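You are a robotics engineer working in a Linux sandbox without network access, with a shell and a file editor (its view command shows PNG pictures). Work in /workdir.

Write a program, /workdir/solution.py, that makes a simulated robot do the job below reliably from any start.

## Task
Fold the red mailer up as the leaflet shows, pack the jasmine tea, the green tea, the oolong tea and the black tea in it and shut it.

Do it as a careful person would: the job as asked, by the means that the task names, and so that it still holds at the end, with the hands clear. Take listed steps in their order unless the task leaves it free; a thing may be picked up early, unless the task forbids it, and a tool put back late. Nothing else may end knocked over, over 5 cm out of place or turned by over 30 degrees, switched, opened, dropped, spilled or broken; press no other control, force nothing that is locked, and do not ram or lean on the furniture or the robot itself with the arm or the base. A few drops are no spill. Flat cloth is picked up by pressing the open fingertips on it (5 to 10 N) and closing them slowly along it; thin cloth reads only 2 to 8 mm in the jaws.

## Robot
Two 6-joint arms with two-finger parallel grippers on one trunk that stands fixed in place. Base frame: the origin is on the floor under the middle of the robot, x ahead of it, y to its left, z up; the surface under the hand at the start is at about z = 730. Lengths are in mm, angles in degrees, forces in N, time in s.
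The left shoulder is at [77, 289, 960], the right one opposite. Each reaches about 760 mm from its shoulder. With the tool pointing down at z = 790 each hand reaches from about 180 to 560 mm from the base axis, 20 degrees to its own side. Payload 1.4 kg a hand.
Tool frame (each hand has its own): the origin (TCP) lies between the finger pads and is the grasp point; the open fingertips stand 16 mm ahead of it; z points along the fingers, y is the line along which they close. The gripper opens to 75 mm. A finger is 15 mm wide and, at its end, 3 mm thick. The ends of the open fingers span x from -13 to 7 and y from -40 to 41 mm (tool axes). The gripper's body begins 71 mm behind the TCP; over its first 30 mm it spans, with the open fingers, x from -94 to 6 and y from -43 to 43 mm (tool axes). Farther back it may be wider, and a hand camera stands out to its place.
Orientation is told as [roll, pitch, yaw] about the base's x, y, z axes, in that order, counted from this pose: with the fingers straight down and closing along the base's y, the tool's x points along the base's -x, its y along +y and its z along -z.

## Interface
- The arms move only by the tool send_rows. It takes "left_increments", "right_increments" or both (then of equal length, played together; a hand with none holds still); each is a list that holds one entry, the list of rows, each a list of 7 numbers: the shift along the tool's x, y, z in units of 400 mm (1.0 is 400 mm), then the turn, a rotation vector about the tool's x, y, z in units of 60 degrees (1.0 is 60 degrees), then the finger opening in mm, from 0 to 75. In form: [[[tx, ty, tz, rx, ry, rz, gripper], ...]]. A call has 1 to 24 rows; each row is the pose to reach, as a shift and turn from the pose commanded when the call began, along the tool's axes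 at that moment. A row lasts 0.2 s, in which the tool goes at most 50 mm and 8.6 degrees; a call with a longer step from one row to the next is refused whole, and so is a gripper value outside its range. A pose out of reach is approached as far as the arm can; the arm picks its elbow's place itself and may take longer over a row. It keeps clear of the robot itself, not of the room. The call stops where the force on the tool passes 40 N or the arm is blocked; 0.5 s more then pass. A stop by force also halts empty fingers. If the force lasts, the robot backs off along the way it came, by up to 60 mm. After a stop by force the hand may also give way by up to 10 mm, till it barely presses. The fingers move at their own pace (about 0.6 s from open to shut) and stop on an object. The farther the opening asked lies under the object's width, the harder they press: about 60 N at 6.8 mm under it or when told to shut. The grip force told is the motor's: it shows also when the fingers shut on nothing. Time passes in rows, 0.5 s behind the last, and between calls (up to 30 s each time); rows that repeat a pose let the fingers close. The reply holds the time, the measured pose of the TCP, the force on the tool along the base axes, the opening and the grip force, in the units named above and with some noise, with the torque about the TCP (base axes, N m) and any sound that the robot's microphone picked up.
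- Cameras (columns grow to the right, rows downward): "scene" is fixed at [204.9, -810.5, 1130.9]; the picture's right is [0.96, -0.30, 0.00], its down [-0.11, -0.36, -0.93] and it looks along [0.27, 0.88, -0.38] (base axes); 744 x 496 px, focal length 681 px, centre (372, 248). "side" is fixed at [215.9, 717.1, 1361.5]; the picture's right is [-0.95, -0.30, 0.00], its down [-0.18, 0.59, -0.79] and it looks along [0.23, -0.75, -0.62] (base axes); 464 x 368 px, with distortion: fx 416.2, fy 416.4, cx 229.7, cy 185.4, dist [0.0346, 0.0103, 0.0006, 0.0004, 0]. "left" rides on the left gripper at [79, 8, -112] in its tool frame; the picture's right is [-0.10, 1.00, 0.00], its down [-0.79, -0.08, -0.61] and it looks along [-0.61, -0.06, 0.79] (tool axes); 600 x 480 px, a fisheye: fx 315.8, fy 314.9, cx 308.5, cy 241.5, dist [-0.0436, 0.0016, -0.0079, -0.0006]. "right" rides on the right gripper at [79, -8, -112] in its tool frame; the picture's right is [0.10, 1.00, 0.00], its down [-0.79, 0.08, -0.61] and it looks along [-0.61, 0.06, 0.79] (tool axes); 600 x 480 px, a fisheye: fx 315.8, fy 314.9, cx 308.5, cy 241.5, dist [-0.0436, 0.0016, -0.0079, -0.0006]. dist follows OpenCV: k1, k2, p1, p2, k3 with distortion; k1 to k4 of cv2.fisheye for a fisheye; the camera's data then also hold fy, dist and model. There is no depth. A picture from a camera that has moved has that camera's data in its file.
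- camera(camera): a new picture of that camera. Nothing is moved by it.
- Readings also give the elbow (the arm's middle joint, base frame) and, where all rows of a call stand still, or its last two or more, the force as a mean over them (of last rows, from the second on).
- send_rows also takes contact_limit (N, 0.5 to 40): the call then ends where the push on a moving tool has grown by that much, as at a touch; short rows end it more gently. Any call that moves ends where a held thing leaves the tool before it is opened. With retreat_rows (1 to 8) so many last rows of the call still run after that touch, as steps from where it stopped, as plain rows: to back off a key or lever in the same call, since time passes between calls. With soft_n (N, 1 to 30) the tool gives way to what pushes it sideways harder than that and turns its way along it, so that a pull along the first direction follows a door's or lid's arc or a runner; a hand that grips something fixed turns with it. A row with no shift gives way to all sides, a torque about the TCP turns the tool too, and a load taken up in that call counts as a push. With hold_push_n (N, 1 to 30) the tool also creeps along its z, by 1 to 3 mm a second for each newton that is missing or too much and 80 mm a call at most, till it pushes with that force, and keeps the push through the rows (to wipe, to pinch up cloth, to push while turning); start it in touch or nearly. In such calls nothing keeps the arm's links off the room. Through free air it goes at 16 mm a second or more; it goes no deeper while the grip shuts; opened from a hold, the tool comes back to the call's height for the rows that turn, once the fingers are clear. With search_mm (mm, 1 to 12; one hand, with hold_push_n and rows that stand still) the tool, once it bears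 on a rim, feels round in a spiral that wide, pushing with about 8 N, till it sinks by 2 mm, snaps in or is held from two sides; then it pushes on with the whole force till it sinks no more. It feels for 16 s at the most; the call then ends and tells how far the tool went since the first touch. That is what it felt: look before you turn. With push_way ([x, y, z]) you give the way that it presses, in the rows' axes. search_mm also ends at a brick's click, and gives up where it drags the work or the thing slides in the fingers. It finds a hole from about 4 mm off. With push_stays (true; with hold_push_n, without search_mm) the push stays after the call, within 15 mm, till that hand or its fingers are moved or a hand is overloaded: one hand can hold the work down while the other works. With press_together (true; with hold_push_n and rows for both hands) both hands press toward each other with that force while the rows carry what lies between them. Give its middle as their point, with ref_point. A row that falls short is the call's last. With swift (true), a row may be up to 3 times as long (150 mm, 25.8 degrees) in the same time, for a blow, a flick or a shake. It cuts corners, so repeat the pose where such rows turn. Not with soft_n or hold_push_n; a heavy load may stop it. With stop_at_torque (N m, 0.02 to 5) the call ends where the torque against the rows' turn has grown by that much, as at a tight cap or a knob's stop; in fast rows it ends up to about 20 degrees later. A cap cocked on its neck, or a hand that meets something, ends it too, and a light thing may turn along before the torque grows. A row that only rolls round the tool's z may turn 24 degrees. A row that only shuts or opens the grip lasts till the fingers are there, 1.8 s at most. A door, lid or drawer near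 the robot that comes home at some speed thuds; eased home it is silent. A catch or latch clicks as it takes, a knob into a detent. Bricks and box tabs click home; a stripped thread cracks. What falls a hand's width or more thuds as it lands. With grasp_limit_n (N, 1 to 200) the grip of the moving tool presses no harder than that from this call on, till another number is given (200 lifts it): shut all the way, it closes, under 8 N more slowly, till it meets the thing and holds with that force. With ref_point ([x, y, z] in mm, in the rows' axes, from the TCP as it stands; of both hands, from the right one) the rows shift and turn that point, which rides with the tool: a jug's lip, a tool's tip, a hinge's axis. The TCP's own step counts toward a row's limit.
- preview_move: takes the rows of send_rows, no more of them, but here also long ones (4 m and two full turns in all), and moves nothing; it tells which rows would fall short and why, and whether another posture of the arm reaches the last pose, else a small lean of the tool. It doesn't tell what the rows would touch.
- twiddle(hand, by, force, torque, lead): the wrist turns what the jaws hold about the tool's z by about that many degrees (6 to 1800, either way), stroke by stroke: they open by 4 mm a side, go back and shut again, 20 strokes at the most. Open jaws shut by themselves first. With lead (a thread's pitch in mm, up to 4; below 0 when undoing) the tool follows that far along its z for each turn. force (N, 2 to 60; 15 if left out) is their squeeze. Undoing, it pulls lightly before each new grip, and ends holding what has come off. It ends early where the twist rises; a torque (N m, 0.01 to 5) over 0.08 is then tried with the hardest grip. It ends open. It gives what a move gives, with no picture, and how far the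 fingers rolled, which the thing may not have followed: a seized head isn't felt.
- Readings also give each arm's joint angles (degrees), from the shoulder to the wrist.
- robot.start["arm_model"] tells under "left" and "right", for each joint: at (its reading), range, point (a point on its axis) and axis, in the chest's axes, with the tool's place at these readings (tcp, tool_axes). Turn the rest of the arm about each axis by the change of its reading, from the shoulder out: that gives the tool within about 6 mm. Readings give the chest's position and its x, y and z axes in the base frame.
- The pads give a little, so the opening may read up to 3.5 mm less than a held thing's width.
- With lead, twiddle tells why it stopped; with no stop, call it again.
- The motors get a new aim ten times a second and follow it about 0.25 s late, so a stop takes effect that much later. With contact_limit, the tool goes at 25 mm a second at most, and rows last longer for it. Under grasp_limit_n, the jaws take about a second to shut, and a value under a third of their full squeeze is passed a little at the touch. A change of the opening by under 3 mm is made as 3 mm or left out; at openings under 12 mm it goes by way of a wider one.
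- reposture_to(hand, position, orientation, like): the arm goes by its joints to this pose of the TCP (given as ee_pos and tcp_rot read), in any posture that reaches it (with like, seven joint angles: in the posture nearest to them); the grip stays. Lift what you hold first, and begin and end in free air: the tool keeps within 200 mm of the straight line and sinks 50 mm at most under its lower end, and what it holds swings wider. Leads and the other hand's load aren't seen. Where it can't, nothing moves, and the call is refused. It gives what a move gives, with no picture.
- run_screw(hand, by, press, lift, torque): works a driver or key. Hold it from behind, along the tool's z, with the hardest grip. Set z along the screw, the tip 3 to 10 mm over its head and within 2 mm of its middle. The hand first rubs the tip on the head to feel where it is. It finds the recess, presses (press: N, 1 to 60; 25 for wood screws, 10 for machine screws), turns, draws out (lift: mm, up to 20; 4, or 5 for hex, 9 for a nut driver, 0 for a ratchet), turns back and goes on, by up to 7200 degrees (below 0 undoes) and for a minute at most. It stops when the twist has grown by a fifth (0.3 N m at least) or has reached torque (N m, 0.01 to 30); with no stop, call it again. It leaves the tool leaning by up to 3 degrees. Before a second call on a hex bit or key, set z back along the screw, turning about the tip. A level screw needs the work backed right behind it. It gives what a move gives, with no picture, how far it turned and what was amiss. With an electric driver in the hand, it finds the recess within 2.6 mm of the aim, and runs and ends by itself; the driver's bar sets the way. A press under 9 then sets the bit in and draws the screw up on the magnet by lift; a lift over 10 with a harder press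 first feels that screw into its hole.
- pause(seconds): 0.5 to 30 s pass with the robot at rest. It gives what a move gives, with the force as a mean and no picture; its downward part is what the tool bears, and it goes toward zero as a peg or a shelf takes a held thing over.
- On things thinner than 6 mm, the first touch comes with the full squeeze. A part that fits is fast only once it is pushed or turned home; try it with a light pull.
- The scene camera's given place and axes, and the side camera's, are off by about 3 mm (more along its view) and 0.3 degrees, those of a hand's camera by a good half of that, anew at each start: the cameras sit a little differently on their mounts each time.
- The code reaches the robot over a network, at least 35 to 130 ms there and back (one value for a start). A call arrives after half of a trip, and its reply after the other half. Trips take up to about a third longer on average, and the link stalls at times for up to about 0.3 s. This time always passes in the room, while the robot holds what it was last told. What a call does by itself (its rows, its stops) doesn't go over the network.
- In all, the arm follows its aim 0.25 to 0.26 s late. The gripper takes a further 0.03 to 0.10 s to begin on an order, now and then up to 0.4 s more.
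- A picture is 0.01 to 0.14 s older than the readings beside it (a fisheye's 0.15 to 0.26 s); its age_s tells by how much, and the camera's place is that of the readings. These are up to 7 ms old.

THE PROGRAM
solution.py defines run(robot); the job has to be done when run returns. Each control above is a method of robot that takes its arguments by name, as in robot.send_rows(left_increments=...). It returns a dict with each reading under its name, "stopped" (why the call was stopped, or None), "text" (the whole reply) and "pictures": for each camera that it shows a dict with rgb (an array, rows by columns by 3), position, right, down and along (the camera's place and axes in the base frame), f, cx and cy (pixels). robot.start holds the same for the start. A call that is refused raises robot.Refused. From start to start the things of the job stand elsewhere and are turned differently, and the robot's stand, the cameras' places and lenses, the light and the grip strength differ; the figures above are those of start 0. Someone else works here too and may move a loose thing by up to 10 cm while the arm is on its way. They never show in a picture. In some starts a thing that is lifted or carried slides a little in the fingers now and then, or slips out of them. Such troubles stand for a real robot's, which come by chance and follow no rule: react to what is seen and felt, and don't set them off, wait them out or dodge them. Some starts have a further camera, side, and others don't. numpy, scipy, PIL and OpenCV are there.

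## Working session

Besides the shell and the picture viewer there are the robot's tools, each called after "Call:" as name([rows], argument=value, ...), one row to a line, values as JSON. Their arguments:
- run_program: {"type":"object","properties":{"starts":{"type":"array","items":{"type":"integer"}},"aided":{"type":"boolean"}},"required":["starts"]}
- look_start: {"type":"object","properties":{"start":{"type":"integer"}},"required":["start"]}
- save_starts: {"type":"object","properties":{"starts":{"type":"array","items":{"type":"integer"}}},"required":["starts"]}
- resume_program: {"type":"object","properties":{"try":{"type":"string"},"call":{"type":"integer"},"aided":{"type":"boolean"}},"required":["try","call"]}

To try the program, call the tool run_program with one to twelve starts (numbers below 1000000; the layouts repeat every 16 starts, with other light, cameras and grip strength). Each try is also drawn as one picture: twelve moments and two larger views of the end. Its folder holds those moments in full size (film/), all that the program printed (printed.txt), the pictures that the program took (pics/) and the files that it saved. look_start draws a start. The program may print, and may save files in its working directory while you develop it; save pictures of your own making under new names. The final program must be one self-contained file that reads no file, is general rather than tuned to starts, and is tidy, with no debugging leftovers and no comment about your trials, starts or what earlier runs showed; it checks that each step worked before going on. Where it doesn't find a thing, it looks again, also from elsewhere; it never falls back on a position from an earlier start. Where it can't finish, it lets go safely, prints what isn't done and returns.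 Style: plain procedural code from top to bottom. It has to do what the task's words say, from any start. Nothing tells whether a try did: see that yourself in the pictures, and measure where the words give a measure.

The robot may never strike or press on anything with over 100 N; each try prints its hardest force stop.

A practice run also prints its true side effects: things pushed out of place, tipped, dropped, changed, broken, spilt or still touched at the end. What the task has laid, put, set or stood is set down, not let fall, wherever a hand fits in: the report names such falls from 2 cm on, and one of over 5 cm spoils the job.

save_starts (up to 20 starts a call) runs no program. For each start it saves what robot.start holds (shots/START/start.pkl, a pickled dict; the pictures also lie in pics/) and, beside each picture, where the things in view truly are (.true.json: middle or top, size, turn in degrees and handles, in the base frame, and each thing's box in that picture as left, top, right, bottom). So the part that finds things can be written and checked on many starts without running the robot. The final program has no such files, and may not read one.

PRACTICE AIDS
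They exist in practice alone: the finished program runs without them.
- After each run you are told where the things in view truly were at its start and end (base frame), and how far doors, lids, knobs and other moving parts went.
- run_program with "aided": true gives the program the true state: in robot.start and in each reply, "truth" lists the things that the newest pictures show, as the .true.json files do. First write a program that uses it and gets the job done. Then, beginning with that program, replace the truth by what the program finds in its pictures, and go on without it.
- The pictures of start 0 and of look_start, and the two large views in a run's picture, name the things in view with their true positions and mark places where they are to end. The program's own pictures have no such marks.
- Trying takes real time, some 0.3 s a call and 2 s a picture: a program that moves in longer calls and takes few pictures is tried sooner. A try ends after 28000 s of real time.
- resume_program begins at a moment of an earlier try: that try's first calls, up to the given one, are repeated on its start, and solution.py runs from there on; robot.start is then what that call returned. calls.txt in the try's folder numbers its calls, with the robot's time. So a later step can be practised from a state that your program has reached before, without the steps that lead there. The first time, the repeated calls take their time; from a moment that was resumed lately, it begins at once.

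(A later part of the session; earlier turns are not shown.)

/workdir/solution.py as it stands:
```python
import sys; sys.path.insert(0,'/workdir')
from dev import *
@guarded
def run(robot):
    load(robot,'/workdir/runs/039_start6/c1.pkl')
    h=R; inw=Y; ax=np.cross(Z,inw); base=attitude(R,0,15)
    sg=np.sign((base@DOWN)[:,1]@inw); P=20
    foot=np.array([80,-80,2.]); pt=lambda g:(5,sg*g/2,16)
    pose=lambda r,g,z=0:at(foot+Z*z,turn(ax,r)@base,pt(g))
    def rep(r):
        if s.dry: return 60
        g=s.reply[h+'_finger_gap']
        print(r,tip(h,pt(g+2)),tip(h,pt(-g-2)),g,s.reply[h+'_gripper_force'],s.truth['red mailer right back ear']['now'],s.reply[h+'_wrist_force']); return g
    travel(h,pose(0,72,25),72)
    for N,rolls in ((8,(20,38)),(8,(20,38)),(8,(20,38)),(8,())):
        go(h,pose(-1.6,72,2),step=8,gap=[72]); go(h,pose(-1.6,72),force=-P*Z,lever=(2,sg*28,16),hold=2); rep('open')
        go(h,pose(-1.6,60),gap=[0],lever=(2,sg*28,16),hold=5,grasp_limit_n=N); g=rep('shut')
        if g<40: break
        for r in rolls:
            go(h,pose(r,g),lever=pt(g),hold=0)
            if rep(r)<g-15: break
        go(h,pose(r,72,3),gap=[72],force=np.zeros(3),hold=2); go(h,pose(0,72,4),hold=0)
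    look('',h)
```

```bash
cd /workdir && cat src/a_math.py src/b_model.py src/c_arm.py
```

```text
from types import SimpleNamespace

import cv2
import numpy as np
from scipy.optimize import least_squares
from scipy.spatial.transform import Rotation

L, R = 'left', 'right'
HANDS = (L, R)
SIDE = {L: 1, R: -1}
OTHER = {L: R, R: L}
X, Y, Z = np.eye(3)
DOWN = np.diag([-1., 1, -1])
TIP = (2, 0, 16)
inv, norm = np.linalg.inv, np.linalg.norm
s = SimpleNamespace()


class Trouble(Exception):
    """A move could not be made as planned."""


# ---------------------------------------------------------------- poses

def rotm(axis, angle):
    K = np.array([[0, -axis[2], axis[1]], [axis[2], 0, -axis[0]], [-axis[1], axis[0], 0]])
    return np.eye(3) + np.sin(angle) * K + (1 - np.cos(angle)) * K @ K


def turn(axis, degrees):
    return rotm(axis, np.radians(degrees))


def rotvec(M):
    v = np.array([M[2, 1] - M[1, 2], M[0, 2] - M[2, 0], M[1, 0] - M[0, 1]]) / 2
    n = norm(v)
    return v if n < 1e-9 else v / n * np.arctan2(n, (np.trace(M[:3, :3]) - 1) / 2)


def unrotvec(v):
    n = norm(v)
    return rotm(v / n, n) if n > 1e-12 else np.eye(3)


def rigid(p, rot=np.eye(3)):
    M = np.eye(4)
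    M[:3, :3], M[:3, 3] = rot, p
    return M


def twist(x):
    return rigid(x[:3], unrotvec(x[3:]))


def square(rot):
    U, _, V = np.linalg.svd(rot)
    return U @ V


def apply(M, points):
    return np.asarray(points, float) @ M[:3, :3].T + M[:3, 3]


def between(A, B, t):
    return rigid(A[:3, 3] + (B[:3, 3] - A[:3, 3]) * t, A[:3, :3] @ unrotvec(rotvec(A[:3, :3].T @ B[:3, :3]) * t))


def apart(A, B):
    return norm(A[:3, 3] - B[:3, 3]), np.degrees(norm(rotvec(A[:3, :3].T @ B[:3, :3])))


def on_table(x, y, heading):
    return rigid([x, y, s.table], turn(Z, heading))


def heading(M):
    return np.degrees(np.arctan2(M[1, 0], M[0, 0]))


def wrap(degrees, period=360):
    return (degrees + period / 2) % period - period / 2


def cos(degrees):
    return np.cos(np.radians(degrees))


def sin(degrees):
    return np.sin(np.radians(degrees))


# ---------------------------------------------------------------- the mailer
# Its frame has the origin under the middle of the floor, x toward the lid and z up.
# A panel is (parent, point of its crease, direction away from the crease, outline when flat).

def mailer_panels():
    def whole(half):
        return half + [(u, -v) for u, v in half[::-1]]

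    panels = {
        'floor': (None, None, None, whole([(-56, 92), (56, 92)])),
        'front': ('floor', (-56, 0), (-1, 0), whole([(-56, 90), (-114.5, 90), (-114.5, 10), (-111.5, 7), (-104.5, 2)])),
        'back': ('floor', (56, 0), (1, 0), whole([(56, 90), (114.7, 90)])),
        'lid': ('back', (114.7, 0), (1, 0), whole([(114.7, 83.3), (224, 83.3)])),
        'tuck': ('lid', (224, 0), (1, 0), whole([(224, 78.5), (258, 78.5), (265, 77), (272, 72.5), (276, 66), (277.5, 58)]))}
    ear = [(59, 89), (112.5, 89), (111, 116), (97, 141.3), (62, 141.3), (59, 138)]
    wing = [(118.5, 82), (120, 93), (125, 103), (135, 114), (148, 123.5), (163, 132.5), (202.5, 132.5), (218.5, 84), (218.5, 82)]
    for side, g in SIDE.items():
        for name, parent, crease, outline in (
                ('front ear', 'front', 89, [(-u, v) for u, v in ear]),
                ('back ear', 'back', 89, ear),
                ('outer', 'floor', 92, [(-57, 92), (57, 92), (57, 150.5), (-57, 150.5)]),
                ('top', side + ' outer', 150.5, [(-55, 150.5), (55, 150.5), (55, 156.3), (-55, 156.3)]),
                ('inner', side + ' top', 156.3, [(-53.5, 156.3), (53.5, 156.3), (50.7, 213.3), (-50.7, 213.3)]),
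                ('wing', 'lid', 82, wing)):
            panels[f'{side} {name}'] = (parent, (0, g * crease), (0, g), [(u, g * v) for u, v in outline])
    return panels


def flat_maps():
    """Maps of the flat blank, a pixel to the mm: which panel lies there, and how far each panel is."""
    label = np.full((900, 900), 255, np.uint8)
    far = []
    for k, panel in enumerate(PANELS.values()):
        mask = np.zeros((900, 900), np.uint8)
        cv2.fillPoly(mask, [np.int32((np.array(panel[3])[:, ::-1] + 450) * 16)], 1, shift=4)
        label[mask > 0] = k
        far.append(cv2.distanceTransform(1 - mask, cv2.DIST_L2, 5))
    return label, np.array(far)


def rim_points():
    """Points round every panel: panel number, place, outward normal, and whether the card is cut there."""
    out = []
    for k, panel in enumerate(PANELS.values()):
        A = np.array(panel[3], float)
        B = np.roll(A, -1, 0)
        sense = np.sign((A[:, 0] * B[:, 1] - A[:, 1] * B[:, 0]).sum())
        for a, b in zip(A, B):
            count = int(norm(b - a) / 5)
            n = np.array([b[1] - a[1], a[0] - b[0]]) * sense / norm(b - a)
            for t in (np.arange(count) + .5) / max(count, 1):
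                p = a + (b - a) * t
                out.append([k, *p, 1, *n, 0, LABEL[tuple(np.int32(p + n * 1.4 + 450.5))] in (255, k)])
    out = np.array(out)
    return out[:, 0].astype(int), out[:, 1:4], out[:, 4:7], out[:, 7] > 0


PANELS = mailer_panels()
NAMES = list(PANELS)
LABEL, FAR = flat_maps()
RIM_PANEL, RIM_POINT, RIM_NORMAL, RIM_CUT = rim_points()
TEA = np.array([46., 70, 20])


def folded(angles):
    """For each panel the transform from the flat blank to where these crease angles put it."""
    out = {}
    for name, (parent, p, d, _) in PANELS.items():
        out[name] = out[parent] if parent else np.eye(4)
        if parent and angles.get(name):
            rot, p = turn([d[1], -d[0], 0], angles[name]), np.array([*p, 1.])
            out[name] = out[parent] @ rigid(p - rot @ p, rot)
    return np.array(list(out.values()))


def carried(name, angles):
    return folded(angles)[NAMES.index(name)]


def card_distance(points, folds):
    """Distance from each point (mailer frame) to each panel."""
    q = (points[None] - folds[:, None, :3, 3]) @ folds[:, :3, :3]
    i = np.clip(q[..., :2] + 450.5, 0, 899).astype(int)
    return np.hypot(FAR[np.arange(len(folds))[:, None], i[..., 0], i[..., 1]], q[..., 2] - 1) - 1


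# ---------------------------------------------------------------- the arms

JOINTS = [0, 1, 3, 4, 5, 6]
STIFFNESS = np.array([80, 80, 80, 10, 10, 10.])
PLAY = np.radians([.18, 0, 0, 0, .13, .1])
SAG = np.radians([0, 0, .1, .3, .1, 0])
FINGER = np.array([(5.5, 14.5), (-1.5, 14.5), (5, 5), (-10, 5), (4, -5), (-8, -5), (-18, -5), (3, -15), (-12, -15), (-26, -15),
                   (2, -27), (-18, -27), (-38, -27), (0, -39), (-25, -39), (-55, -39), (-2, -51), (-25, -51), (-50, -51),
                   (-75, -48), (-95, -51)])
PALM = np.array([(x, y, -76, 16) for x in (-80, -56, -32, -8) for y in (-30, 0, 30)] + [(-72, 0, -98, 18)]
                + [(-44, 0, z, 31) for z in (-100, -125, -150)] + [(15, 0, -122, 8), (45, 0, -122, 8), (85, 0, -120, 22)])


def read_chain(start, h):
    m = start['arm_model'][h]
    chest = rigid(np.round(start['chest position']), square(np.array(start['chest axes']).T))
    axes = np.array(m['axis'])[JOINTS] @ chest[:3, :3].T
    return SimpleNamespace(zero=np.radians(m['at'])[JOINTS], points=apply(chest, m['point'])[JOINTS],
                           axes=axes / norm(axes, axis=1)[:, None],
                           tool=chest @ rigid(m['tcp'], square(np.array(m['tool_axes']).T)))


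def corrected(chain, offsets, base):
    return SimpleNamespace(zero=chain.zero - offsets, points=apply(base, chain.points),
                           axes=chain.axes @ base[:3, :3].T, tool=base @ chain.tool)


def forward(chain, q):
    """Tool pose, and the places and directions of the joint axes."""
    rot, shift, points, axes = np.eye(3), np.zeros(3), [], []
    for axis, point, angle in zip(chain.axes, chain.points, q - chain.zero):
        axes.append(rot @ axis)
        points.append(rot @ point + shift)
        step = rotm(axis, angle)
        shift = shift + rot @ (point - step @ point)
        rot = rot @ step
    return rigid(shift, rot) @ chain.tool, np.array(points), np.array(axes)


def jacobian(chain, q):
    M, points, axes = forward(chain, q)
    return M, np.vstack([np.cross(axes, M[:3, 3] - points).T, axes.T])


def inverse(chain, M, q):
    """Joint angles near q for the tool pose M; None where there are none."""
    weight = np.array([1, 1, 1, 200, 200, 200.])
    for _ in range(30):
        F, J = jacobian(chain, q)
        e = np.r_[M[:3, 3] - F[:3, 3], rotvec(M[:3, :3] @ F[:3, :3].T)] * weight
        if np.abs(e).max() < .02:
            return q
        J = J * weight[:, None]
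        d = np.linalg.solve(J.T @ J + np.eye(6) * 4, J.T @ e)
        q = q + d * min(1, .4 / np.abs(d).max())
    return None


def gravity(chain, q):
    """Torque (N m) of the arm's weight about each joint."""
    M, P, axes = forward(chain, q)
    centres = np.array([(P[1] + P[2]) / 2, (P[2] + P[3]) / 2, P[4], M[:3] @ [-35, 0, -110, 1]])
    masses = np.array([1.2, 1, .8, 1]) * (np.arange(6)[:, None] <= [1, 2, 3, 5])
    return -np.cross(axes, masses @ centres - masses.sum(1)[:, None] * P)[:, 2] / 102


def spare(a, q):
    """Degrees left to the nearest joint limit."""
    return -99 if q is None else np.degrees(np.minimum(q - a.range[:, 0], a.range[:, 1] - q)).min()


def posture(h, M):
    """Joint angles for the true tool pose M, in the arm's usual posture."""
    a = s.arm[h]
    wrist = M[:3] @ [-44, 0, -150, 1] - a.read.points[0]
    q = np.radians([0, 35, 95, 45, 90, 0])
    q[0] = -np.arctan2(wrist[1], wrist[0])
    F, _, axes = forward(a.true, q)
    q[5] = np.clip(rotvec(M[:3, :3] @ F[:3, :3].T) @ axes[5], -2, 2)
    return inverse(a.true, M, q)


def hand_balls(gap):
    """Balls (x, y, z, radius) that fill the gripper and its camera, in the tool frame."""
    r = np.minimum((3 + (14.5 - FINGER[:, 1]) * .28) / 2, np.interp(FINGER[:, 0], [-95, -50], [6, 11]))
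    rails = [(x, g * max(54 - gap / 2, 30), -78, 8) for x in (-6, -82) for g in (-1, 1)]
    return np.vstack([np.c_[FINGER[:, 0], g * (gap / 2 + r), FINGER[:, 1], r] for g in (-1, 1)] + [PALM, rails])


def arm_balls(chain, q, gap):
    M, P, axes = forward(chain, q)
    hand = hand_balls(gap)
    out = axes[4] * np.sign(axes[4] @ (P[4] - P[5]))
    links = [(*(P[4] + out * k), 31) for k in (-35, -5, 20)] + [(*((P[3] + P[4]) / 2), 35)]
    links += [(*(P[3] + (P[2] - P[3]) * k), 42) for k in np.linspace(0, 1, 6)]
    return np.vstack([np.c_[apply(M, hand[:, :3]), hand[:, 3]], links])


def balls_now(h):
    a = s.arm[h]
    return arm_balls(a.true, a.q, a.gap)


def ball_gap(A, B):
    return (norm(A[:, None, :3] - B[None, :, :3], axis=2) - A[:, None, 3] - B[None, :, 3]).min()


def room(balls, other, folds):
    """Distances from an arm to the other arm, the robot's stand, the leaflet, the table, the mailer and the teas."""
    p, r = balls[:, :3], balls[:, 3]
    height = p[:, 2] - s.table
    out = {'arm': ball_gap(balls, other) - 10,
           'stand': (np.hypot(np.maximum(p[:, 0] - 170, 0), np.maximum(p[:, 2] - 850, 0)) - r).min(),
           'leaflet': (650 + .4 * height - p[:, 0] - r).min(),
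           'table': (height - r).min(),
           'mailer': (card_distance(apply(inv(s.box), p), folds) - r).min()}
    for name, place in s.teas.items():
        out[name] = (norm(np.maximum(np.abs(apply(inv(place), p) - [0, 0, 10]) - TEA / 2, 0), axis=1) - r).min()
    return out


# ---------------------------------------------------------------- talking to the robot

def reading(reply, h):
    rot = Rotation.from_euler('xyz', reply[h + '_tcp_rot'], degrees=True).as_matrix()
    return rigid(reply[h + '_ee_pos'], rot @ DOWN)


def camera_pose(picture):
    return rigid(picture['position'], square(np.stack([picture[k] for k in ('right', 'down', 'along')], 1)))


def note(reply):
    """Keep the reply, and where the joints truly stand, with their play and sag."""
    s.reply = reply
    s.heard += reply['text'].lower().count('click')
    for h, a in s.arm.items():
        rough = np.radians(reply[h + '_joint angles'])[JOINTS]
        q = inverse(a.read, reading(reply, h), rough)
        q = rough if q is None else q
        a.play = np.clip(a.play - (q - a.motors), -PLAY, PLAY)
        a.motors = q
        a.q = q + a.play + SAG * gravity(a.read, q)


def call(name, **arguments):
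    try:
        reply = getattr(s.robot, name)(**arguments)
    except s.robot.Refused as refusal:
        raise Trouble(f'{name} was refused: {refusal}')
    if name != 'camera':
        note(reply)
    return reply


def tool(h):
    return forward(s.arm[h].true, s.arm[h].q)[0]


def tip(h, point=TIP):
    """Where a point of the tool is, in the mailer's frame."""
    return apply(inv(s.box) @ tool(h), point)


def rest(h, lift=0):
    """Drop the push of a hand and make its commanded pose known again."""
    a = s.arm[h]
    M = rigid([0, 0, lift]) @ reading(s.reply, h)
    call('reposture_to', hand=h, position=M[:3, 3].tolist(),
         orientation=Rotation.from_matrix(M[:3, :3] @ DOWN).as_euler('xyz', degrees=True).tolist())
    a.command, a.aim, a.aim_q, a.force, a.way, a.lost = M, tool(h), a.q, np.zeros(3), np.zeros(6), False


def begin(robot):
    start = robot.start
    s.robot, s.arm, s.heard, s.table, s.angles, s.teas, s.sightings = robot, {}, 0, 730., {}, {}, []
    s.fixed = {c: camera_pose(p) for c, p in start['pictures'].items() if c not in HANDS}
    for h in HANDS:
        chain, mount = read_chain(start, h), inv(reading(start, h)) @ camera_pose(start['pictures'][h])
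        s.arm[h] = SimpleNamespace(read=chain, true=chain, range=np.radians(start['arm_model'][h]['range'])[JOINTS],
                                   motors=np.radians(start[h + '_joint angles'])[JOINTS], play=np.zeros(6),
                                   gap=start[h + '_finger_gap'], told_mount=mount, mount=mount)
    note(start)
    for h in HANDS:
        rest(h)


def send(commands, gaps, **options):
    """Play commanded poses (a list for each hand) as rows."""
    rows = {h: [] for h in commands}
    last = {h: s.arm[h].command for h in commands}
    for i in range(len(next(iter(commands.values())))):
        parts = int(max(max(np.divide(apart(last[h], commands[h][i]), (48, 8.3))) for h in commands)) + 1
        for h in commands:
            rows[h] += [(between(last[h], commands[h][i], (k + 1) / parts), gaps[h][i]) for k in range(parts)]
            last[h] = commands[h][i]
    for i in range(0, len(next(iter(rows.values()))), 24):
        arguments = {}
        for h in commands:
            steps = [(inv(s.arm[h].command) @ M, gap) for M, gap in rows[h][i:i + 24]]
            arguments[h + '_increments'] = [[[*(D[:3, 3] / 400).tolist(), *(np.degrees(rotvec(D)) / 60).tolist(), float(gap)]
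                                             for D, gap in steps]]
        reply = call('send_rows', **arguments, **options)
        for h in commands:
            s.arm[h].command, s.arm[h].gap = rows[h][i:i + 24][-1]
        if reply['stopped'] or 'short by' in reply['text']:
            for h in commands:
                s.arm[h].lost = True
            raise Trouble(f"the move ended early: {reply['stopped'] or 'out of reach'}")


def follow(h, path, gaps=None, forces=None, hold=1, lever=(0, 0, 0), **options):
    """Lead the tool through true poses. The commands run ahead by the joints' friction and by the push wanted."""
    a = s.arm[h]
    count = len(path)

    def per_row(value, now):
        value = np.array(now if value is None else value, float)
        if value.ndim == np.ndim(now):
            value = np.linspace(now, value, count + 1)[1:]
        return list(value) + [value[-1]] * (count + hold - len(value))

    gaps, forces = per_row(gaps, a.gap), per_row(forces, a.force)
    q = a.aim_q
    since, way, commands = q if a.force.any() else a.q, a.way, []
    b = s.arm[OTHER[h]]
    other, other_told = balls_now(OTHER[h]), arm_balls(b.read, b.motors, b.gap)
    for i, (M, gap, force) in enumerate(zip(list(path) + [path[-1]] * hold, gaps, forces)):
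        q = inverse(a.true, M, q)
        if q is None:
            raise Trouble(f'the {h} hand cannot reach that far')
        moving = np.abs(q - since) > np.radians(.12)
        way = np.where(moving, np.sign(q - since), way * (.6 if i < count else 1))
        since = np.where(moving, q, since)
        load = gravity(a.true, q)
        friction = np.radians([.4, .35, .3, .9, .95, 1] + np.abs(load) * [0, .1, .11, .25, 1, 0])
        wrench = np.r_[force, np.cross(M[:3, :3] @ lever, force)]
        told = q - SAG * load + way * (friction + PLAY) + jacobian(a.true, q)[1].T @ wrench / 1000 / STIFFNESS
        if spare(a, told) < 1.2:
            raise Trouble(f'the {h} arm is at a joint limit')
        if min(ball_gap(arm_balls(a.true, q, gap), other), ball_gap(arm_balls(a.read, told, gap), other_told) + 15) < 3:
            raise Trouble('the hands would meet')
        commands.append(forward(a.read, told)[0])
    send({h: commands}, {h: gaps}, **options)
    a.aim, a.aim_q, a.force, a.way = path[-1], q, forces[-1], way


def go(h, *poses, step=30, gap=None, force=None, hold=1, **options):
    """Straight moves through the poses, at most step mm to a row."""
    path, A = [], s.arm[h].aim
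    for B in poses:
        count = int(max(np.divide(apart(A, B), (step, 6)))) + 1
        path += [between(A, B, (i + 1) / count) for i in range(count)]
        A = B
    follow(h, path, gap, force, hold, **options)


def backed(M, back=0, up=0):
    """The tool pose M drawn back along the fingers and lifted."""
    return rigid([0, 0, up]) @ M @ rigid([0, 0, -back])


def travel(h, M, gap=None, hold=2):
    """A free move to M by way of the joints, round whatever is known to be in the way."""
    a = s.arm[h]
    gap = a.gap if gap is None else gap
    other, folds = balls_now(OTHER[h]), folded(s.angles)
    first, last = a.aim_q, posture(h, M)
    if spare(a, last) < 3:
        raise Trouble(f'the {h} hand cannot take that pose')

    def free(q):
        return np.array(list(room(arm_balls(a.true, q, max(gap, a.gap)), other, folds).values()))

    def leg(p, q, step):
        count = int(max(np.divide(apart(forward(a.true, p)[0], forward(a.true, q)[0]), (step, step / 6)).max(),
                        np.degrees(np.abs(q - p).max()) * 6 / step)) + 1
        return list(np.linspace(p, q, count + 1)[1:])

    ends = [(forward(a.true, q)[0], free(q)) for q in (first, last)]

    def passable(p, q):
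        for k in leg(p, q, 18)[::-1]:
            here = forward(a.true, k)[0]
            need = np.minimum(20, np.min([gaps - 2 + .1 * apart(end, here)[0] for end, gaps in ends], 0))
            if (free(k) < need).any():
                return False
        return True

    def detours(end):
        poses = [backed(end, back, up) for back, up in ((0, 30), (40, 0), (20, 60), (80, 0), (50, 110), (120, 40), (0, 170))]
        return [q for q in (posture(h, P) for P in poses) if spare(a, q) > 4]

    route = [first, last]
    if not passable(first, last):
        outs = [first] + [q for q in detours(ends[0][0]) if passable(first, q)]
        ins = [last] + [q for q in detours(ends[1][0]) if passable(q, last)]
        pairs = sorted(((p, q) for p in outs for q in ins), key=lambda pq: norm(pq[0] - first) + norm(pq[1] - last))
        route = next(([first, p, q, last] for p, q in pairs if passable(p, q)), None)
        for height in (900, 970):
            for y in (150, 300, 420):
                via = posture(h, rigid([360, SIDE[h] * y, height], turn(Y, -20) @ DOWN)) if route is None else None
                p = None if via is None else next((p for p in outs if passable(p, via)), None)
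                q = None if p is None else next((q for q in ins if passable(via, q)), None)
                route = route if q is None else [first, p, via, q, last]
        if route is None:
            raise Trouble(f'no free way for the {h} hand')
    joints = [k for p, q in zip(route, route[1:]) if p is not q for k in leg(p, q, 40) + [q]]
    follow(h, [forward(a.true, q)[0] for q in joints], gap, np.zeros(3), hold)


def attitude(h, yaw=0, pitch=0, lean=0):
    """Yaw turns the fingers' sloping side inward, pitch points them toward that side, lean points them inward."""
    return turn(Z, -SIDE[h] * yaw) @ turn(Y, -pitch) @ turn(X, -SIDE[h] * lean)


def at(p, rot, point=TIP, frame=None):
    """The tool pose that has the given point of the tool at p of the mailer's frame."""
    rot = rot @ DOWN
    return (s.box if frame is None else frame) @ rigid(np.array(p, float) - rot @ point, rot)


def pointing(azimuth, tilt, spin=0):
    """The fingers tilted from straight down toward an azimuth, after a spin about the vertical."""
    return turn(Z, azimuth) @ turn(Y, -tilt) @ turn(Z, spin - azimuth)
```

```bash
cd /workdir && cat src/d_see.py src/e_job.py dev.py dry.py
```

```text
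# ---------------------------------------------------------------- seeing

def lens(picture, slope):
    """Distance from the picture's centre, in focal lengths, of a ray at this angle from the axis."""
    k = picture.get('dist')
    if picture.get('model') == 'fisheye':
        t = slope ** 2
        return slope * (1 + t * (k[0] + t * (k[1] + t * (k[2] + t * k[3]))))
    r = np.tan(np.minimum(slope, 1.2))
    return r if k is None else r * (1 + r ** 2 * (k[0] + r ** 2 * (k[1] + r ** 2 * k[4])))


def project(picture, camera, points):
    q = (points - camera[:3, 3]) @ camera[:3, :3]
    r = np.hypot(q[..., 0], q[..., 1]) + 1e-9
    scale = lens(picture, np.minimum(np.arctan2(r, q[..., 2]), 1.5)) / r
    return q[..., :2] * scale[..., None] * [picture['f'], picture.get('fy', picture['f'])] + [picture['cx'], picture['cy']]


def sample(image, pixels, outside=0):
    pixels = np.clip(pixels, -50, 2000).astype(np.float32)
    return cv2.remap(image, pixels[..., 0], pixels[..., 1], cv2.INTER_LINEAR, borderValue=outside)


def in_view(picture, pixels):
    height, width = picture['rgb'].shape[:2]
    inside = (pixels > 6).all(-1) & (pixels < [width - 7, height - 7]).all(-1)
    return inside & ((norm(pixels - [picture['cx'], picture['cy']], axis=-1) < 290) | (picture.get('model') != 'fisheye'))


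def hidden(eye, points, balls, margin):
    """Which of the points the balls hide from the eye."""
    ray = points - eye
    length = norm(ray, axis=1)[:, None]
    centre = balls[:, :3] - eye
    along = ray / length @ centre.T
    near = norm(centre, axis=1)
    size = balls[:, 3] * 1.3 + margin + near * .02
    return ((near > size + 25) & (along > 0) & (along < length + balls[:, 3]) & (near ** 2 - along ** 2 < size ** 2)).any(1)


def snap(name, picture=None):
    """A picture with its camera's true pose, its redness, and the balls of the arms that may hide things."""
    picture = picture or call('camera', camera=name)['pictures'][name]
    rgb = picture['rgb'].astype(np.float32)
    red, green = rgb[..., 0], rgb[..., 1]
    camera = tool(name) @ s.arm[name].mount if name in HANDS else s.fixed[name]
    return SimpleNamespace(name=name, picture=picture, camera=camera, rgb=rgb, strength=red - 1.2 * green,
                           red=np.clip(((red - green) / (red + green + 8) - .2) / .22, 0, 1),
                           balls=np.vstack([balls_now(h) for h in HANDS]))


def cast(eye, rays, folds):
    """How far each ray runs (in lengths of itself) till it meets card; all in the mailer's frame."""
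    origin = ((eye - folds[:, :3, 3])[:, None] @ folds[:, :3, :3])
    way = rays[None] @ folds[:, :3, :3]
    run = (1 - origin[..., 2]) / np.where(np.abs(way[..., 2]) < 1e-9, 1e-9, way[..., 2])
    i = np.clip(origin[..., :2] + way[..., :2] * run[..., None] + 450.5, 0, 899).astype(int)
    met = (LABEL[i[..., 0], i[..., 1]] == np.arange(len(folds))[:, None]) & (run > 0)
    return np.where(met, run, np.inf).min(0)


def rim_in(folds, panel, points):
    return np.einsum('nij,nj->ni', folds[panel, :3, :3], points) + folds[panel, :3, 3]


def visible_rims(view, camera, box, folds):
    """The rim points that this view should show, as outlines against the background or as cut edges before other card."""
    local = inv(box) @ camera
    eye, axes = local[:3, 3], folds[RIM_PANEL, :3, :3]
    place = rim_in(folds, RIM_PANEL, RIM_POINT)
    ray = place - eye
    depth = norm(ray, axis=1)[:, None]
    outward = np.einsum('nij,nj->ni', axes, RIM_NORMAL)
    across = np.cross(ray, np.cross(outward, axes[:, :, 2]))
    across /= norm(across, axis=1)[:, None] + 1e-9
    across *= np.where((across * outward).sum(1) < 0, -1, 1)[:, None] * depth / view.picture['f']
    facing = -(ray * axes[:, :, 2]).sum(1) / depth[:, 0]
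    behind = np.minimum(cast(eye, ray + 4 * across, folds), cast(eye, ray + 8 * across, folds))
    seen = (cast(eye, ray, folds) > 1 - 3 / depth[:, 0]) & in_view(view.picture, project(view.picture, local, place))
    seen &= ~hidden(camera[:3, 3], apply(box, place), view.balls, 2)
    outline = seen & np.isinf(behind) & np.isfinite(cast(eye, ray - 4 * across, folds))
    ridge = seen & ~outline & RIM_CUT & (behind > 1 + 8 / depth[:, 0]) & (-(ray * outward).sum(1) > .4 * depth[:, 0])
    ridge &= depth[:, 0] < 1.1 * view.picture['f']
    k = np.flatnonzero(outline | ridge)
    points = RIM_POINT[k] + (np.sign(facing[k]) * outline[k])[:, None] * Z
    pixels = project(view.picture, local, rim_in(folds, RIM_PANEL[k], points))
    along = project(view.picture, local, place[k] + np.cross(outward, axes[:, :, 2])[k]) - project(view.picture, local, place[k])
    normal = along[:, ::-1] * [1, -1] / (norm(along, axis=1)[:, None] + 1e-9)
    normal *= np.sign(((project(view.picture, local, place[k] + across[k]) - project(view.picture, local, place[k])) * normal).sum(1))[:, None]
    return SimpleNamespace(panel=RIM_PANEL[k], points=points, pixels=pixels, normal=normal, ridge=ridge[k],
                           spacing=np.minimum(1, norm(along, axis=1)))


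def match_rims(view, rims, reach):
    """Search up to reach pixels across each rim for where it really is."""
    steps = np.arange(-reach - 3, reach + 3.1, .5)
    across = rims.pixels[:, None] + rims.normal[:, None] * steps[None, :, None]
    red, strength = sample(view.red, across), sample(view.strength, across)
    inside, outside = strength[:, :-12], strength[:, 12:]
    drop = (strength[:, 4:-8] - strength[:, 8:-4]) / (np.abs(inside) + 10) * red[:, :-12] * (1 - np.minimum(red[:, 10:-2], red[:, 12:]))
    dip = (np.minimum(inside, outside) - strength[:, 6:-6]) / (np.abs(inside + outside) / 2 + 10) * red[:, :-12] * red[:, 12:]
    score = np.where(rims.ridge[:, None], dip, drop)
    best = (score * np.exp(-.5 * (steps[6:-6] / reach) ** 2)).argmax(1)
    rows = np.arange(len(best))
    near = np.clip(best[:, None] + np.arange(-2, 3), 0, score.shape[1] - 1)
    weight = np.maximum(score[rows[:, None], near], 0) ** 2 + 1e-9
    rims.found = score[rows, best] > .14
    rims.target = rims.pixels + rims.normal * ((steps[6:-6][near] * weight).sum(1) / weight.sum(1))[:, None]


def fit_mailer(views, box, angles, place_sd, angle_sd, camera_sd, reaches):
    """Fit the mailer's place, the named crease angles and a small error of each camera to the rims in the pictures."""
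    names = list(angle_sd)
    sd = np.r_[place_sd, [angle_sd[n] for n in names], np.tile(np.repeat(camera_sd, 3) * np.repeat([1, np.pi / 180], 3), len(views))]
    shared = 3 + len(names)

    def state(x):
        x = x * sd
        return (rigid([x[0], x[1], 0]) @ box @ rigid([0, 0, 0], turn(Z, x[2])),
                {**angles, **{n: angles.get(n, 0) + d for n, d in zip(names, x[3:])}},
                [v.camera @ twist(x[shared + 6 * i:shared + 6 * i + 6]) for i, v in enumerate(views)])

    def misses(x):
        place, bent, cameras = state(x)
        folds = folded(bent)
        return np.concatenate([((project(v.picture, inv(place) @ c, rim_in(folds, r.panel, r.points)) - r.target) * r.normal).sum(1)
                               for v, c, r in zip(views, cameras, rims)])

    x = np.zeros(len(sd))
    for reach in reaches:
        place, bent, cameras = state(x)
        rims = [visible_rims(v, c, place, folded(bent)) for v, c in zip(views, cameras)]
        scale = np.concatenate([np.full(len(r.panel), reach if v.name in HANDS else max(3, reach / 2)) for v, r in zip(views, rims)])
        if len(scale) < 10:
            return SimpleNamespace(box=box, angles=angles, cameras=cameras, quality=0, count=0, cov=np.diag(sd ** 2), sd=angle_sd, agree={})
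        for v, r in zip(views, rims):
            r.found, r.target = np.zeros(0, bool), np.zeros((0, 2))
            if len(r.panel):
                match_rims(v, r, reach if v.name in HANDS else max(3, reach // 2))
        found, spacing, panel = (np.concatenate([getattr(r, key) for r in rims]) for key in ('found', 'spacing', 'panel'))
        e = misses(x)
        J = np.stack([(misses(x + d) - e) / 1e-3 for d in np.eye(len(x)) * 1e-3], 1)
        change = np.zeros(len(x))
        for _ in range(6):
            left = e + J @ change
            weight = found * spacing / ((scale / 3) ** 2 + left ** 2) / 2
            H = J.T @ (J * weight[:, None]) + np.eye(len(x))
            change = -np.linalg.solve(H, J.T @ (weight * e) + x)
        x = x + change
    place, bent, cameras = state(x)
    good = found & (np.abs(misses(x)) < 2)
    cov = inv(H) * np.outer(sd, sd)
    return SimpleNamespace(box=place, angles=bent, cameras=cameras, quality=good.mean(), count=good.sum(), cov=cov,
                           sd={n: cov[3 + i, 3 + i] ** .5 for i, n in enumerate(names)},
                           agree={n: (good[panel == k].sum(), (panel == k).sum()) for k, n in enumerate(NAMES)})


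def top_view(view, image, height, step=4):
    """An image of a view laid out on a level plane ahead of the robot; NaN where the view does not show it."""
    grid = np.stack(np.meshgrid(np.arange(0, 960., step), np.arange(-720, 720., step), [height], indexing='ij'), -1)[:, :, 0]
    pixels = project(view.picture, view.camera, grid)
    out = sample(image, pixels)
    out[~in_view(view.picture, pixels) | hidden(view.camera[:3, 3], grid.reshape(-1, 3), view.balls, 8).reshape(grid.shape[:2])] = np.nan
    return out


def find_blank(views):
    """The place of the flat blank that explains most of the red in the views, and the share of it that is seen."""
    votes = np.array([top_view(v, v.red * 2 - 1, s.table) for v in views])
    votes = (np.nansum(votes, 0) / np.maximum(1, np.isfinite(votes).sum(0))).astype(np.float32)
    shape = (LABEL < 255) - .7 * ((LABEL == 255) & (FAR.min(0) < 24))
    best = (-1, None)
    for angle in range(0, 360, 4):
        offsets = np.stack(np.meshgrid(*[np.arange(-80, 81.) * 4] * 2, indexing='ij'), -1) @ turn(Z, angle)[:2, :2]
        i = np.clip(offsets + 450.5, 0, 899).astype(int)
        score = cv2.filter2D(votes, -1, shape[i[..., 0], i[..., 1]].astype(np.float32), borderType=cv2.BORDER_CONSTANT)[45:165]
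        row, column = np.unravel_index(score.argmax(), score.shape)
        if score.max() > best[0]:
            best = (score.max(), on_table((row + 45) * 4, column * 4 - 720, angle))
    return best[1], best[0] * 16 / np.abs(shape).sum()


def sight(name):
    """Measure where a camera is over the flat blank, for the calibration."""
    view = snap(name)
    known = sum(seen[0] == name for seen in s.sightings) > 1 or name not in HANDS
    fit = fit_mailer([view], s.box, {}, (.01, .01, .01), {}, (10, 4), (16, 10, 6, 4, 3) if known else (44, 36, 28, 20, 14, 10, 6, 4, 3))
    if fit.quality < .7 or fit.count < 70:
        return False
    noise = np.diag(np.repeat([.6, .003], 3) ** 2) + fit.cov[3:, 3:]
    s.sightings.append((name, s.arm[name].q if name in HANDS else camera_pose(view.picture), inv(s.box) @ fit.cameras[0],
                        inv(np.linalg.cholesky(noise))))
    return True


def calibrate():
    """Joint offsets, base and camera mount of each arm, the fixed cameras and the blank's place, from all sightings."""
    sd = np.r_[[.035] * 6, [2] * 3, [.007] * 3, [1.5] * 3, [.003] * 3]

    def model(h, x):
        a, x = s.arm[h], x * sd
        foot = rigid(a.read.points[0])
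        return corrected(a.read, x[:6], foot @ twist(x[6:12]) @ inv(foot)), a.told_mount @ twist(x[12:])

    def place(x):
        return rigid(x[36:39]) @ s.box @ rigid([0, 0, 0], turn(Z, x[39]))

    def errors(x):
        models = {L: model(L, x[:18]), R: model(R, x[18:36])}
        out = [x[:36], x[36:] / 20]
        for name, where, seen, whiten in s.sightings:
            told = forward(models[name][0], where)[0] @ models[name][1] if name in HANDS else where
            D = inv(place(x) @ seen) @ told
            e = np.r_[D[:3, 3], rotvec(D)]
            out.append(whiten @ e if name in HANDS else e / [4, 4, 8, .007, .007, .007])
        return np.concatenate(out)

    x = least_squares(errors, np.zeros(40), loss='soft_l1', f_scale=2, ftol=1e-4).x
    s.box = place(x)
    s.table = s.box[2, 3]
    for h, part in zip(HANDS, (x[:18], x[18:36])):
        a = s.arm[h]
        a.true, a.mount = model(h, part)
        a.aim = forward(a.true, a.aim_q)[0]
    for name, _, seen, _ in s.sightings:
        if name not in HANDS:
            s.fixed[name] = s.box @ seen
    return np.abs(errors(x)[40:]).max()


# ---------------------------------------------------------------- basic moves

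def park(h):
    travel(h, rigid([340, SIDE[h] * 390, 930], turn(Y, -20) @ turn(X, -SIDE[h] * 20) @ DOWN))


def press(h, p, rot, gap=70, force=20):
    """Hold the card down with both fingertips."""
    travel(h, at([*p, 25], rot), gap)
    go(h, at([*p, 3], rot), step=8)
    go(h, s.arm[h].aim, force=-Z * force, hold=2)


def unpress(h):
    go(h, backed(s.arm[h].aim, up=8), force=np.zeros(3), hold=0)
    go(h, backed(s.arm[h].aim, up=22), hold=0)


def grip(h, force):
    go(h, s.arm[h].aim, gap=[0], hold=3, grasp_limit_n=force)
    return s.reply[h + '_finger_gap']


def meet_edge(h, edge, inward, rot, point, force):
    """Put the shut fingertips on the table beside a flap and bring them to bear on its edge."""
    go(h, at(edge - 14 * inward + 12 * Z, rot, point), gap=0, force=np.zeros(3))
    go(h, at(edge - 10 * inward, rot, point), step=6, force=-2 * Z)
    go(h, at(edge + inward, rot, point), step=3, hold=2, force=force * s.box[:3, :3] @ inward - 2 * Z)


def flick(h, edge, inward, width, rot, point, force=6):
    """Lift a flat flap by friction on its edge, far enough for the crease to keep a little of it."""
    meet_edge(h, edge, inward, rot, point, force)
    push, angles = s.box[:3, :3] @ inward, (9, 18, 27, 36)
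    follow(h, [at(edge + inward * (1 + width * (1 - cos(a))) + Z * (width * sin(a) + 2), rot, point) for a in angles],
           forces=[force * push * cos(a) + Z * (2 - .6 * force * sin(a)) for a in angles], hold=0)
    go(h, at(edge - 12 * inward + Z * width * cos(54), rot, point), force=np.zeros(3), step=15, hold=0)


def vault(h, edge, inward, width, rot, point, top, force=5):
    """Push a flap that stands a little open up to the angle top."""
    meet_edge(h, edge, inward, rot, point, force)
    push = s.box[:3, :3] @ inward
    for angles in ([6, 12, 18], [24, 30, 37, 45], np.linspace(55, top, 4)):
        follow(h, [at(edge + inward * (1 + width * (1 - cos(a))) + Z * (np.interp(a, [0, 45, 90], [1, .9, .7]) * width * sin(a) + 2),
                      turn(np.cross(inward, Z), np.interp(a, [45, 90], [0, 14])) @ rot, point) for a in angles],
               forces=[np.interp(a, [15, 60], [force, 1]) * (push * cos(a) - .7 * Z * sin(a)) + Z * np.interp(a, [15, 45], [1.5, 0])
                       for a in angles], hold=0)


# ---------------------------------------------------------------- the steps

def find_and_calibrate():
    s.box, _ = find_blank([snap(c, s.robot.start['pictures'][c]) for c in s.fixed])
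    for h in HANDS:
        park(h)
    views = [snap(c) for c in s.fixed]
    s.box = fit_mailer(views, find_blank(views)[0], {}, (10, 10, 4), {}, (3, .3), (12, 8, 6, 6)).box
    for c in s.fixed:
        sight(c)
    for h in HANDS:
        for x, y, z, yaw, pitch, lean in ((430, 150, 860, -10, 15, 40), (440, 60, 830, 10, 20, 0), (400, -20, 820, 45, 40, 5),
                                          (330, 60, 830, 95, 5, 0), (430, 70, 810, 90, 42, -5), (450, 140, 810, 30, 0, 25)):
            travel(h, at([x, SIDE[h] * y, z], attitude(h, yaw, pitch, lean), frame=np.eye(4)), 60, hold=3)
            if sight(h) and len(s.sightings) % 2 == 0:
                calibrate()
        park(h)
    return calibrate()

"development helpers: checkpoints, truth, dry runs"
import pickle,sys,os,time,traceback
import core
from core import *
np.set_printoptions(precision=1,suppress=True,linewidth=200)
s.n=0; s.truth={}; s.dry=False; s.verbose=False
SHORT={'front wall':'front','back wall':'back','tuck flap':'tuck'}
def short(n):
    n=n[len('red mailer '):]
    return SHORT.get(n,n.replace(' wall top',' top').replace(' wall','').replace('lid wing','wing'))
def take(r):
    for t in r.get('truth') or []: s.truth[t['name']]=t; t['call']=s.n
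_call=core.call
def call(name,**kw):
    if s.dry: return None
    s.n+=1
    try: r=_call(name,**kw)
    except Trouble: raise
    take(r)
    if name!='camera':
        for l in r['text'].split('\n'):
            if not (l.startswith(('left_','right_','clock','chest')) or 'allow a turn' in l): print('  !',s.n,l)
    return r
core.call=call
def save(name):
    if s.dry: return
    pickle.dump({k:v for k,v in s.__dict__.items() if k not in('robot','reply','dry','verbose')},open(name+'.pkl','wb')); print('CHECKPOINT',name,'call',s.n)
def load(robot,f):
    s.__dict__.update(pickle.load(open(f,'rb'))); s.robot=robot; s.reply=robot.start
def true_angles(): return {short(n):t['now'] for n,t in s.truth.items() if 'now' in t}
def true_box():
    m=s.truth['red mailer']; return on_table(*m['centre'][:2],m['yaw']+90)
def true_teas(): return {n:rigid([*t['centre'][:2],t['centre'][2]-10],turn(Z,t['yaw'])) for n,t in s.truth.items() if n.endswith(' tea')}
def state(tag=''):
    if s.dry: return print(tag)
    m=s.truth.get('red mailer')
    if m: print(tag,'T',*np.int32(m['centre'][:2]),int(wrap(m['yaw']+90)),m.get('tilt') or '',' '.join('%s%s%d'%(''.join(w[0] for w in short(n).split()) if ' ' in short(n) else short(n),'=' if t['call']==s.n else '~',round(t['now'])) for n,t in s.truth.items() if abs(t.get('now',0))>1))
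def look(tag,*cams):
    for c in cams or ('scene',): call('camera',camera=c)
    state(tag)
def show(tag,h,point=TIP):
    if s.dry: return
    a=s.arm[h]; M=inv(s.box)@tool(h); A=inv(s.box)@a.aim; t=np.r_[point,1]
    print(tag,h[0],'tip',M[:3]@t,'err',(M-A)[:3]@t,np.degrees(rotvec(M[:3,:3]@A[:3,:3].T)).round(),'F',s.reply[h+'_wrist_force'],'g',s.reply[h+'_finger_gap'],end=' '); state()
def guarded(main):
    def run(robot):
        try: main(robot)
        except Trouble as e: print('ERR',e,[(f.name,f.lineno) for f in traceback.extract_tb(sys.exc_info()[2])][1:]); look('end',L,R,'scene')
    return run
def make_dry():
    s.dry=True
    def send(commands,gaps,**kw):
        for h,C in commands.items():
            a=s.arm[h]; q=a.motors; worst={}; m=99; other=balls_now(OTHER[h]); F=folded(s.angles)
            for M,g in zip(C,gaps[h]):
                q=inverse(a.read,M,q); m=min(m,spare(a,q))
            for q,g in zip(s.last_q,gaps[h]):
                b=arm_balls(a.true,q,g); r=room(b[b[:,3]>4],other,F)
                for k,v in r.items(): worst[k]=min(worst.get(k,999),v)
            a.q=a.motors=s.last_q[-1]; a.gap=g; a.command=C[-1]
            b=s.arm[OTHER[h]]; q2=a.motors; told=[]
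            for M,g in zip(C,gaps[h]):
                q2=inverse(a.read,M,q2); told.append(ball_gap(arm_balls(a.read,q2,g),arm_balls(b.read,b.motors,b.gap)))
            worst['told']=min(told)
            st=[f for f in traceback.extract_stack() if f.name not in('send','follow','go','travel')][-1]
            bad={k:round(v) for k,v in worst.items() if v<(12 if k not in('table','mailer') else 2)}
            if m<8 or bad or s.verbose: print('   ',st.name,st.lineno,h,'marg %.0f'%m,np.degrees(q).round(),bad)
    core.send=send; _follow=core.follow
    def follow(h,path,gaps=None,forces=None,hold=1,**kw):
        a=s.arm[h]; q=a.aim_q; s.last_q=[]
        for M in path:
            q=inverse(a.true,M,q)
            if q is None: break
            s.last_q.append(q)
        _follow(h,path,gaps,forces,hold,**kw)
    core.follow=follow; globals()['follow']=follow
    def rest(h,lift=0):
        a=s.arm[h]; a.command=forward(a.read,a.motors)[0]; a.aim,a.aim_q,a.force,a.way,a.lost=tool(h),a.q,np.zeros(3),np.zeros(6),False
    core.rest=rest
import sys,pickle,json; sys.path.insert(0,'/workdir')
import dev; dev.make_dry()
from dev import s
k=sys.argv[1] if len(sys.argv)>1 else 6; s.verbose=len(sys.argv)>2
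import solution
class R: start=pickle.load(open(f'/workdir/shots/{k}/start.pkl','rb'))
R.start['truth']=json.load(open(f'/workdir/shots/{k}/pics/000_scene.true.json'))['things']
solution.run(R)
```

View /workdir/start0/pics/000_scene.png

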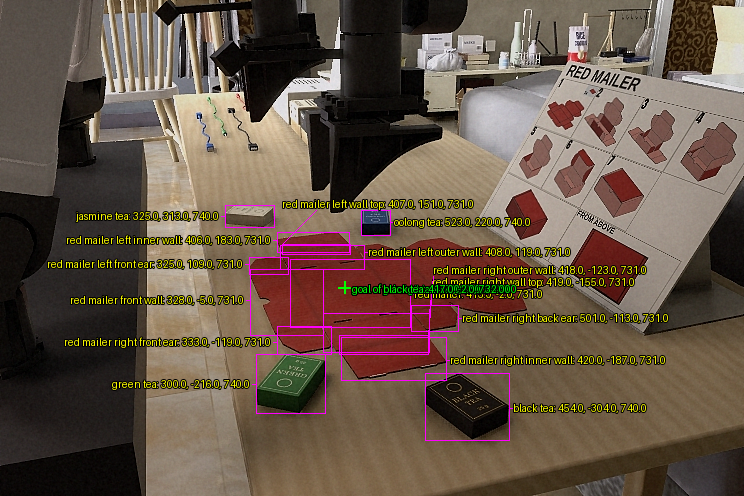

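Call:
resume_program(try="039_start6", call=34, aided=true)

```text
start 6: the program ran to its end; ended at 102 s after 28 calls; force stops 0; side effects: none; picture: runs/051_start6/film.png
truly, at the start (base frame, mm): red mailer middle [377.0, -31.0, 731.0], turned -88.0 degrees; jasmine tea middle [469.0, 258.0, 740.0], turned -90.0 degrees; red mailer inside top [381.0, -31.0, 732.0], turned -88.0 degrees; green tea middle [577.0, -320.0, 740.0], turned -141.0 degrees; oolong tea middle [625.0, 261.0, 740.0], turned 128.0 degrees; black tea middle [279.0, -320.0, 740.0], turned -158.0 degrees; red mailer right outer wall middle [381.0, -153.0, 731.0], turned to -0.0 degrees (shut 90.0, open 0.0); red mailer right wall top middle [382.0, -185.0, 731.0], turned to 0.0 degrees (shut 90.0, open 0.0); red mailer right front ear middle [296.0, -148.0, 731.0], turned to -0.0 degrees (shut 90.0, open 0.0); red mailer right inner wall middle [383.0, -216.0, 731.0], turned to 0.0 degrees (shut 90.0, open 0.0); red mailer left front ear middle [289.0, 80.0, 731.0], turned to -0.0 degrees (shut 90.0, open 0.0); red mailer right back ear middle [464.0, -142.0, 731.0], turned to 0.0 degrees (shut 90.0, open 0.0); red mailer front wall middle [291.0, -34.0, 731.0], turned to 0.0 degrees (shut 90.0, open 0.0); red mailer left outer wall middle [373.0, 90.0, 731.0], turned to -0.0 degrees (shut 90.0, open 0.0); red mailer left wall top middle [371.0, 122.0, 731.0], turned to 0.0 degrees (shut 90.0, open 0.0); red mailer back wall middle [462.0, -28.0, 731.0], turned to -0.0 degrees (shut 90.0, open 0.0)
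truly, at the end (base frame, mm): red mailer middle [376.0, -31.0, 731.0], turned -88.0 degrees; jasmine tea middle [469.0, 258.0, 740.0], turned -90.0 degrees; red mailer inside top [380.0, -31.0, 733.0], turned -88.0 degrees; green tea middle [577.0, -320.0, 740.0], turned -141.0 degrees; oolong tea middle [625.0, 261.0, 740.0], turned 128.0 degrees; black tea middle [279.0, -320.0, 740.0], turned -158.0 degrees; red mailer right back ear middle [464.0, -139.0, 745.0], turned to 32.3 degrees (shut 90.0, open 0.0); red mailer right outer wall middle [380.0, -153.0, 731.0], turned to 0.0 degrees (shut 90.0, open 0.0); red mailer right wall top middle [381.0, -185.0, 731.0], turned to -0.0 degrees (shut 90.0, open 0.0); red mailer right lid wing middle [550.0, -130.0, 731.0], turned to 0.2 degrees (shut 90.0, open 0.0); red mailer right inner wall middle [382.0, -216.0, 731.0], turned to -0.0 degrees (shut 90.0, open 0.0); red mailer back wall middle [462.0, -29.0, 731.0], turned to -0.0 degrees (shut 90.0, open 0.0); red mailer lid middle [546.0, -26.0, 731.0], turned to 0.0 degrees (shut 90.0, open 0.0); red mailer right front ear middle [296.0, -148.0, 731.0], turned to 0.0 degrees (shut 90.0, open 0.0); red mailer front wall middle [291.0, -34.0, 731.0], turned to -0.0 degrees (shut 90.0, open 0.0); red mailer tuck flap middle [626.0, -23.0, 731.0], turned to -0.0 degrees (shut 90.0, open 0.0)
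truly, parts that move: red mailer right outer wall turns from 90 (shut) to 0 (open) degrees: -0 at the start, -0 to 0.1 on the way, 0 at the end; red mailer right wall top turns from 90 (shut) to 0 (open) degrees: 0 at the start, 0 to 0 on the way, -0 at the end; red mailer right front ear turns from 90 (shut) to 0 (open) degrees: -0 at the start, -0 to -0 on the way, 0 at the end; red mailer right inner wall turns from 90 (shut) to 0 (open) degrees: 0 at the start, 0 to 0 on the way, -0 at the end; red mailer left front ear turns from 90 (shut) to 0 (open) degrees: -0 at the start, -0 to -0 on the way, -0 at the end; red mailer right back ear turns from 90 (shut) to 0 (open) degrees: 0 at the start, 0 to 69.3 on the way, 32.3 at the end; red mailer front wall turns from 90 (shut) to 0 (open) degrees: 0 at the start, 0 to 0 on the way, -0 at the end; red mailer left outer wall turns from 90 (shut) to 0 (open) degrees: -0 at the start, -0 to -0 on the way, -0 at the end
open [ 76.3 -82.   -1.2] [  76.2 -154.8   -2.7] 70.8 0.1 0.0 [-2.0, 1.3, 22.5]
shut [ 75.5 -83.9  -1.2] [  75.2 -143.    -1.9] 57.1 12.7 0.6 [1.0, -2.1, 21.3]
20 [ 76.5 -82.9  -0.9] [  76.2 -136.1   18.6] 54.6 7.2 24.5 [-2.8, -2.6, 21.1]
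38 [ 75.6 -88.    0.1] [  76.2 -125.5   30.9] 46.5 16.3 42.0 [-1.5, -3.7, 19.9]
open [ 76.5 -80.1  -0.3] [  76.7 -154.6   -2. ] 72.5 0.1 15.4 [3.2, 1.6, 16.1]
shut [ 75.5 -83.   -1.2] [  75.1 -142.1   -2.1] 57.1 9.4 15.5 [-3.0, -2.9, 21.9]
20 [ 76.6 -82.6  -0.9] [  76.5 -134.    18.5] 52.9 5.3 41.0 [-3.2, -2.4, 22.3]
38 [ 76.4 -85.   -1.5] [  76.6 -123.6   29.2] 47.3 10.6 57.4 [-2.7, -3.6, 20.6]
open [ 75.6 -80.   -0.3] [  76.2 -154.    -2. ] 72.0 0.0 23.7 [2.5, 1.9, 17.6]
shut [ 74.7 -83.5  -1.3] [  74.4 -138.7   -2.4] 53.2 10.0 24.0 [-1.1, -1.4, 22.1]
20 [ 76.1 -82.6  -0.9] [  76.3 -130.2   17.4] 49.0 5.0 51.2 [-3.8, -3.0, 21.5]
38 [ 76.2 -84.8  -1.3] [  76.6 -120.3   26.9] 43.4 6.6 69.3 [-3.0, -4.7, 21.2]
open [ 75.  -80.8  -1.1] [  75.5 -154.9   -2.8] 72.2 0.0 31.9 [-2.9, -1.1, 22.7]
shut [ 74.3 -83.   -1.3] [  73.9 -135.1   -2.5] 50.1 0.9 32.8 [-1.0, -0.8, 19.7]
 T 376 -31 2  rbe=32
```

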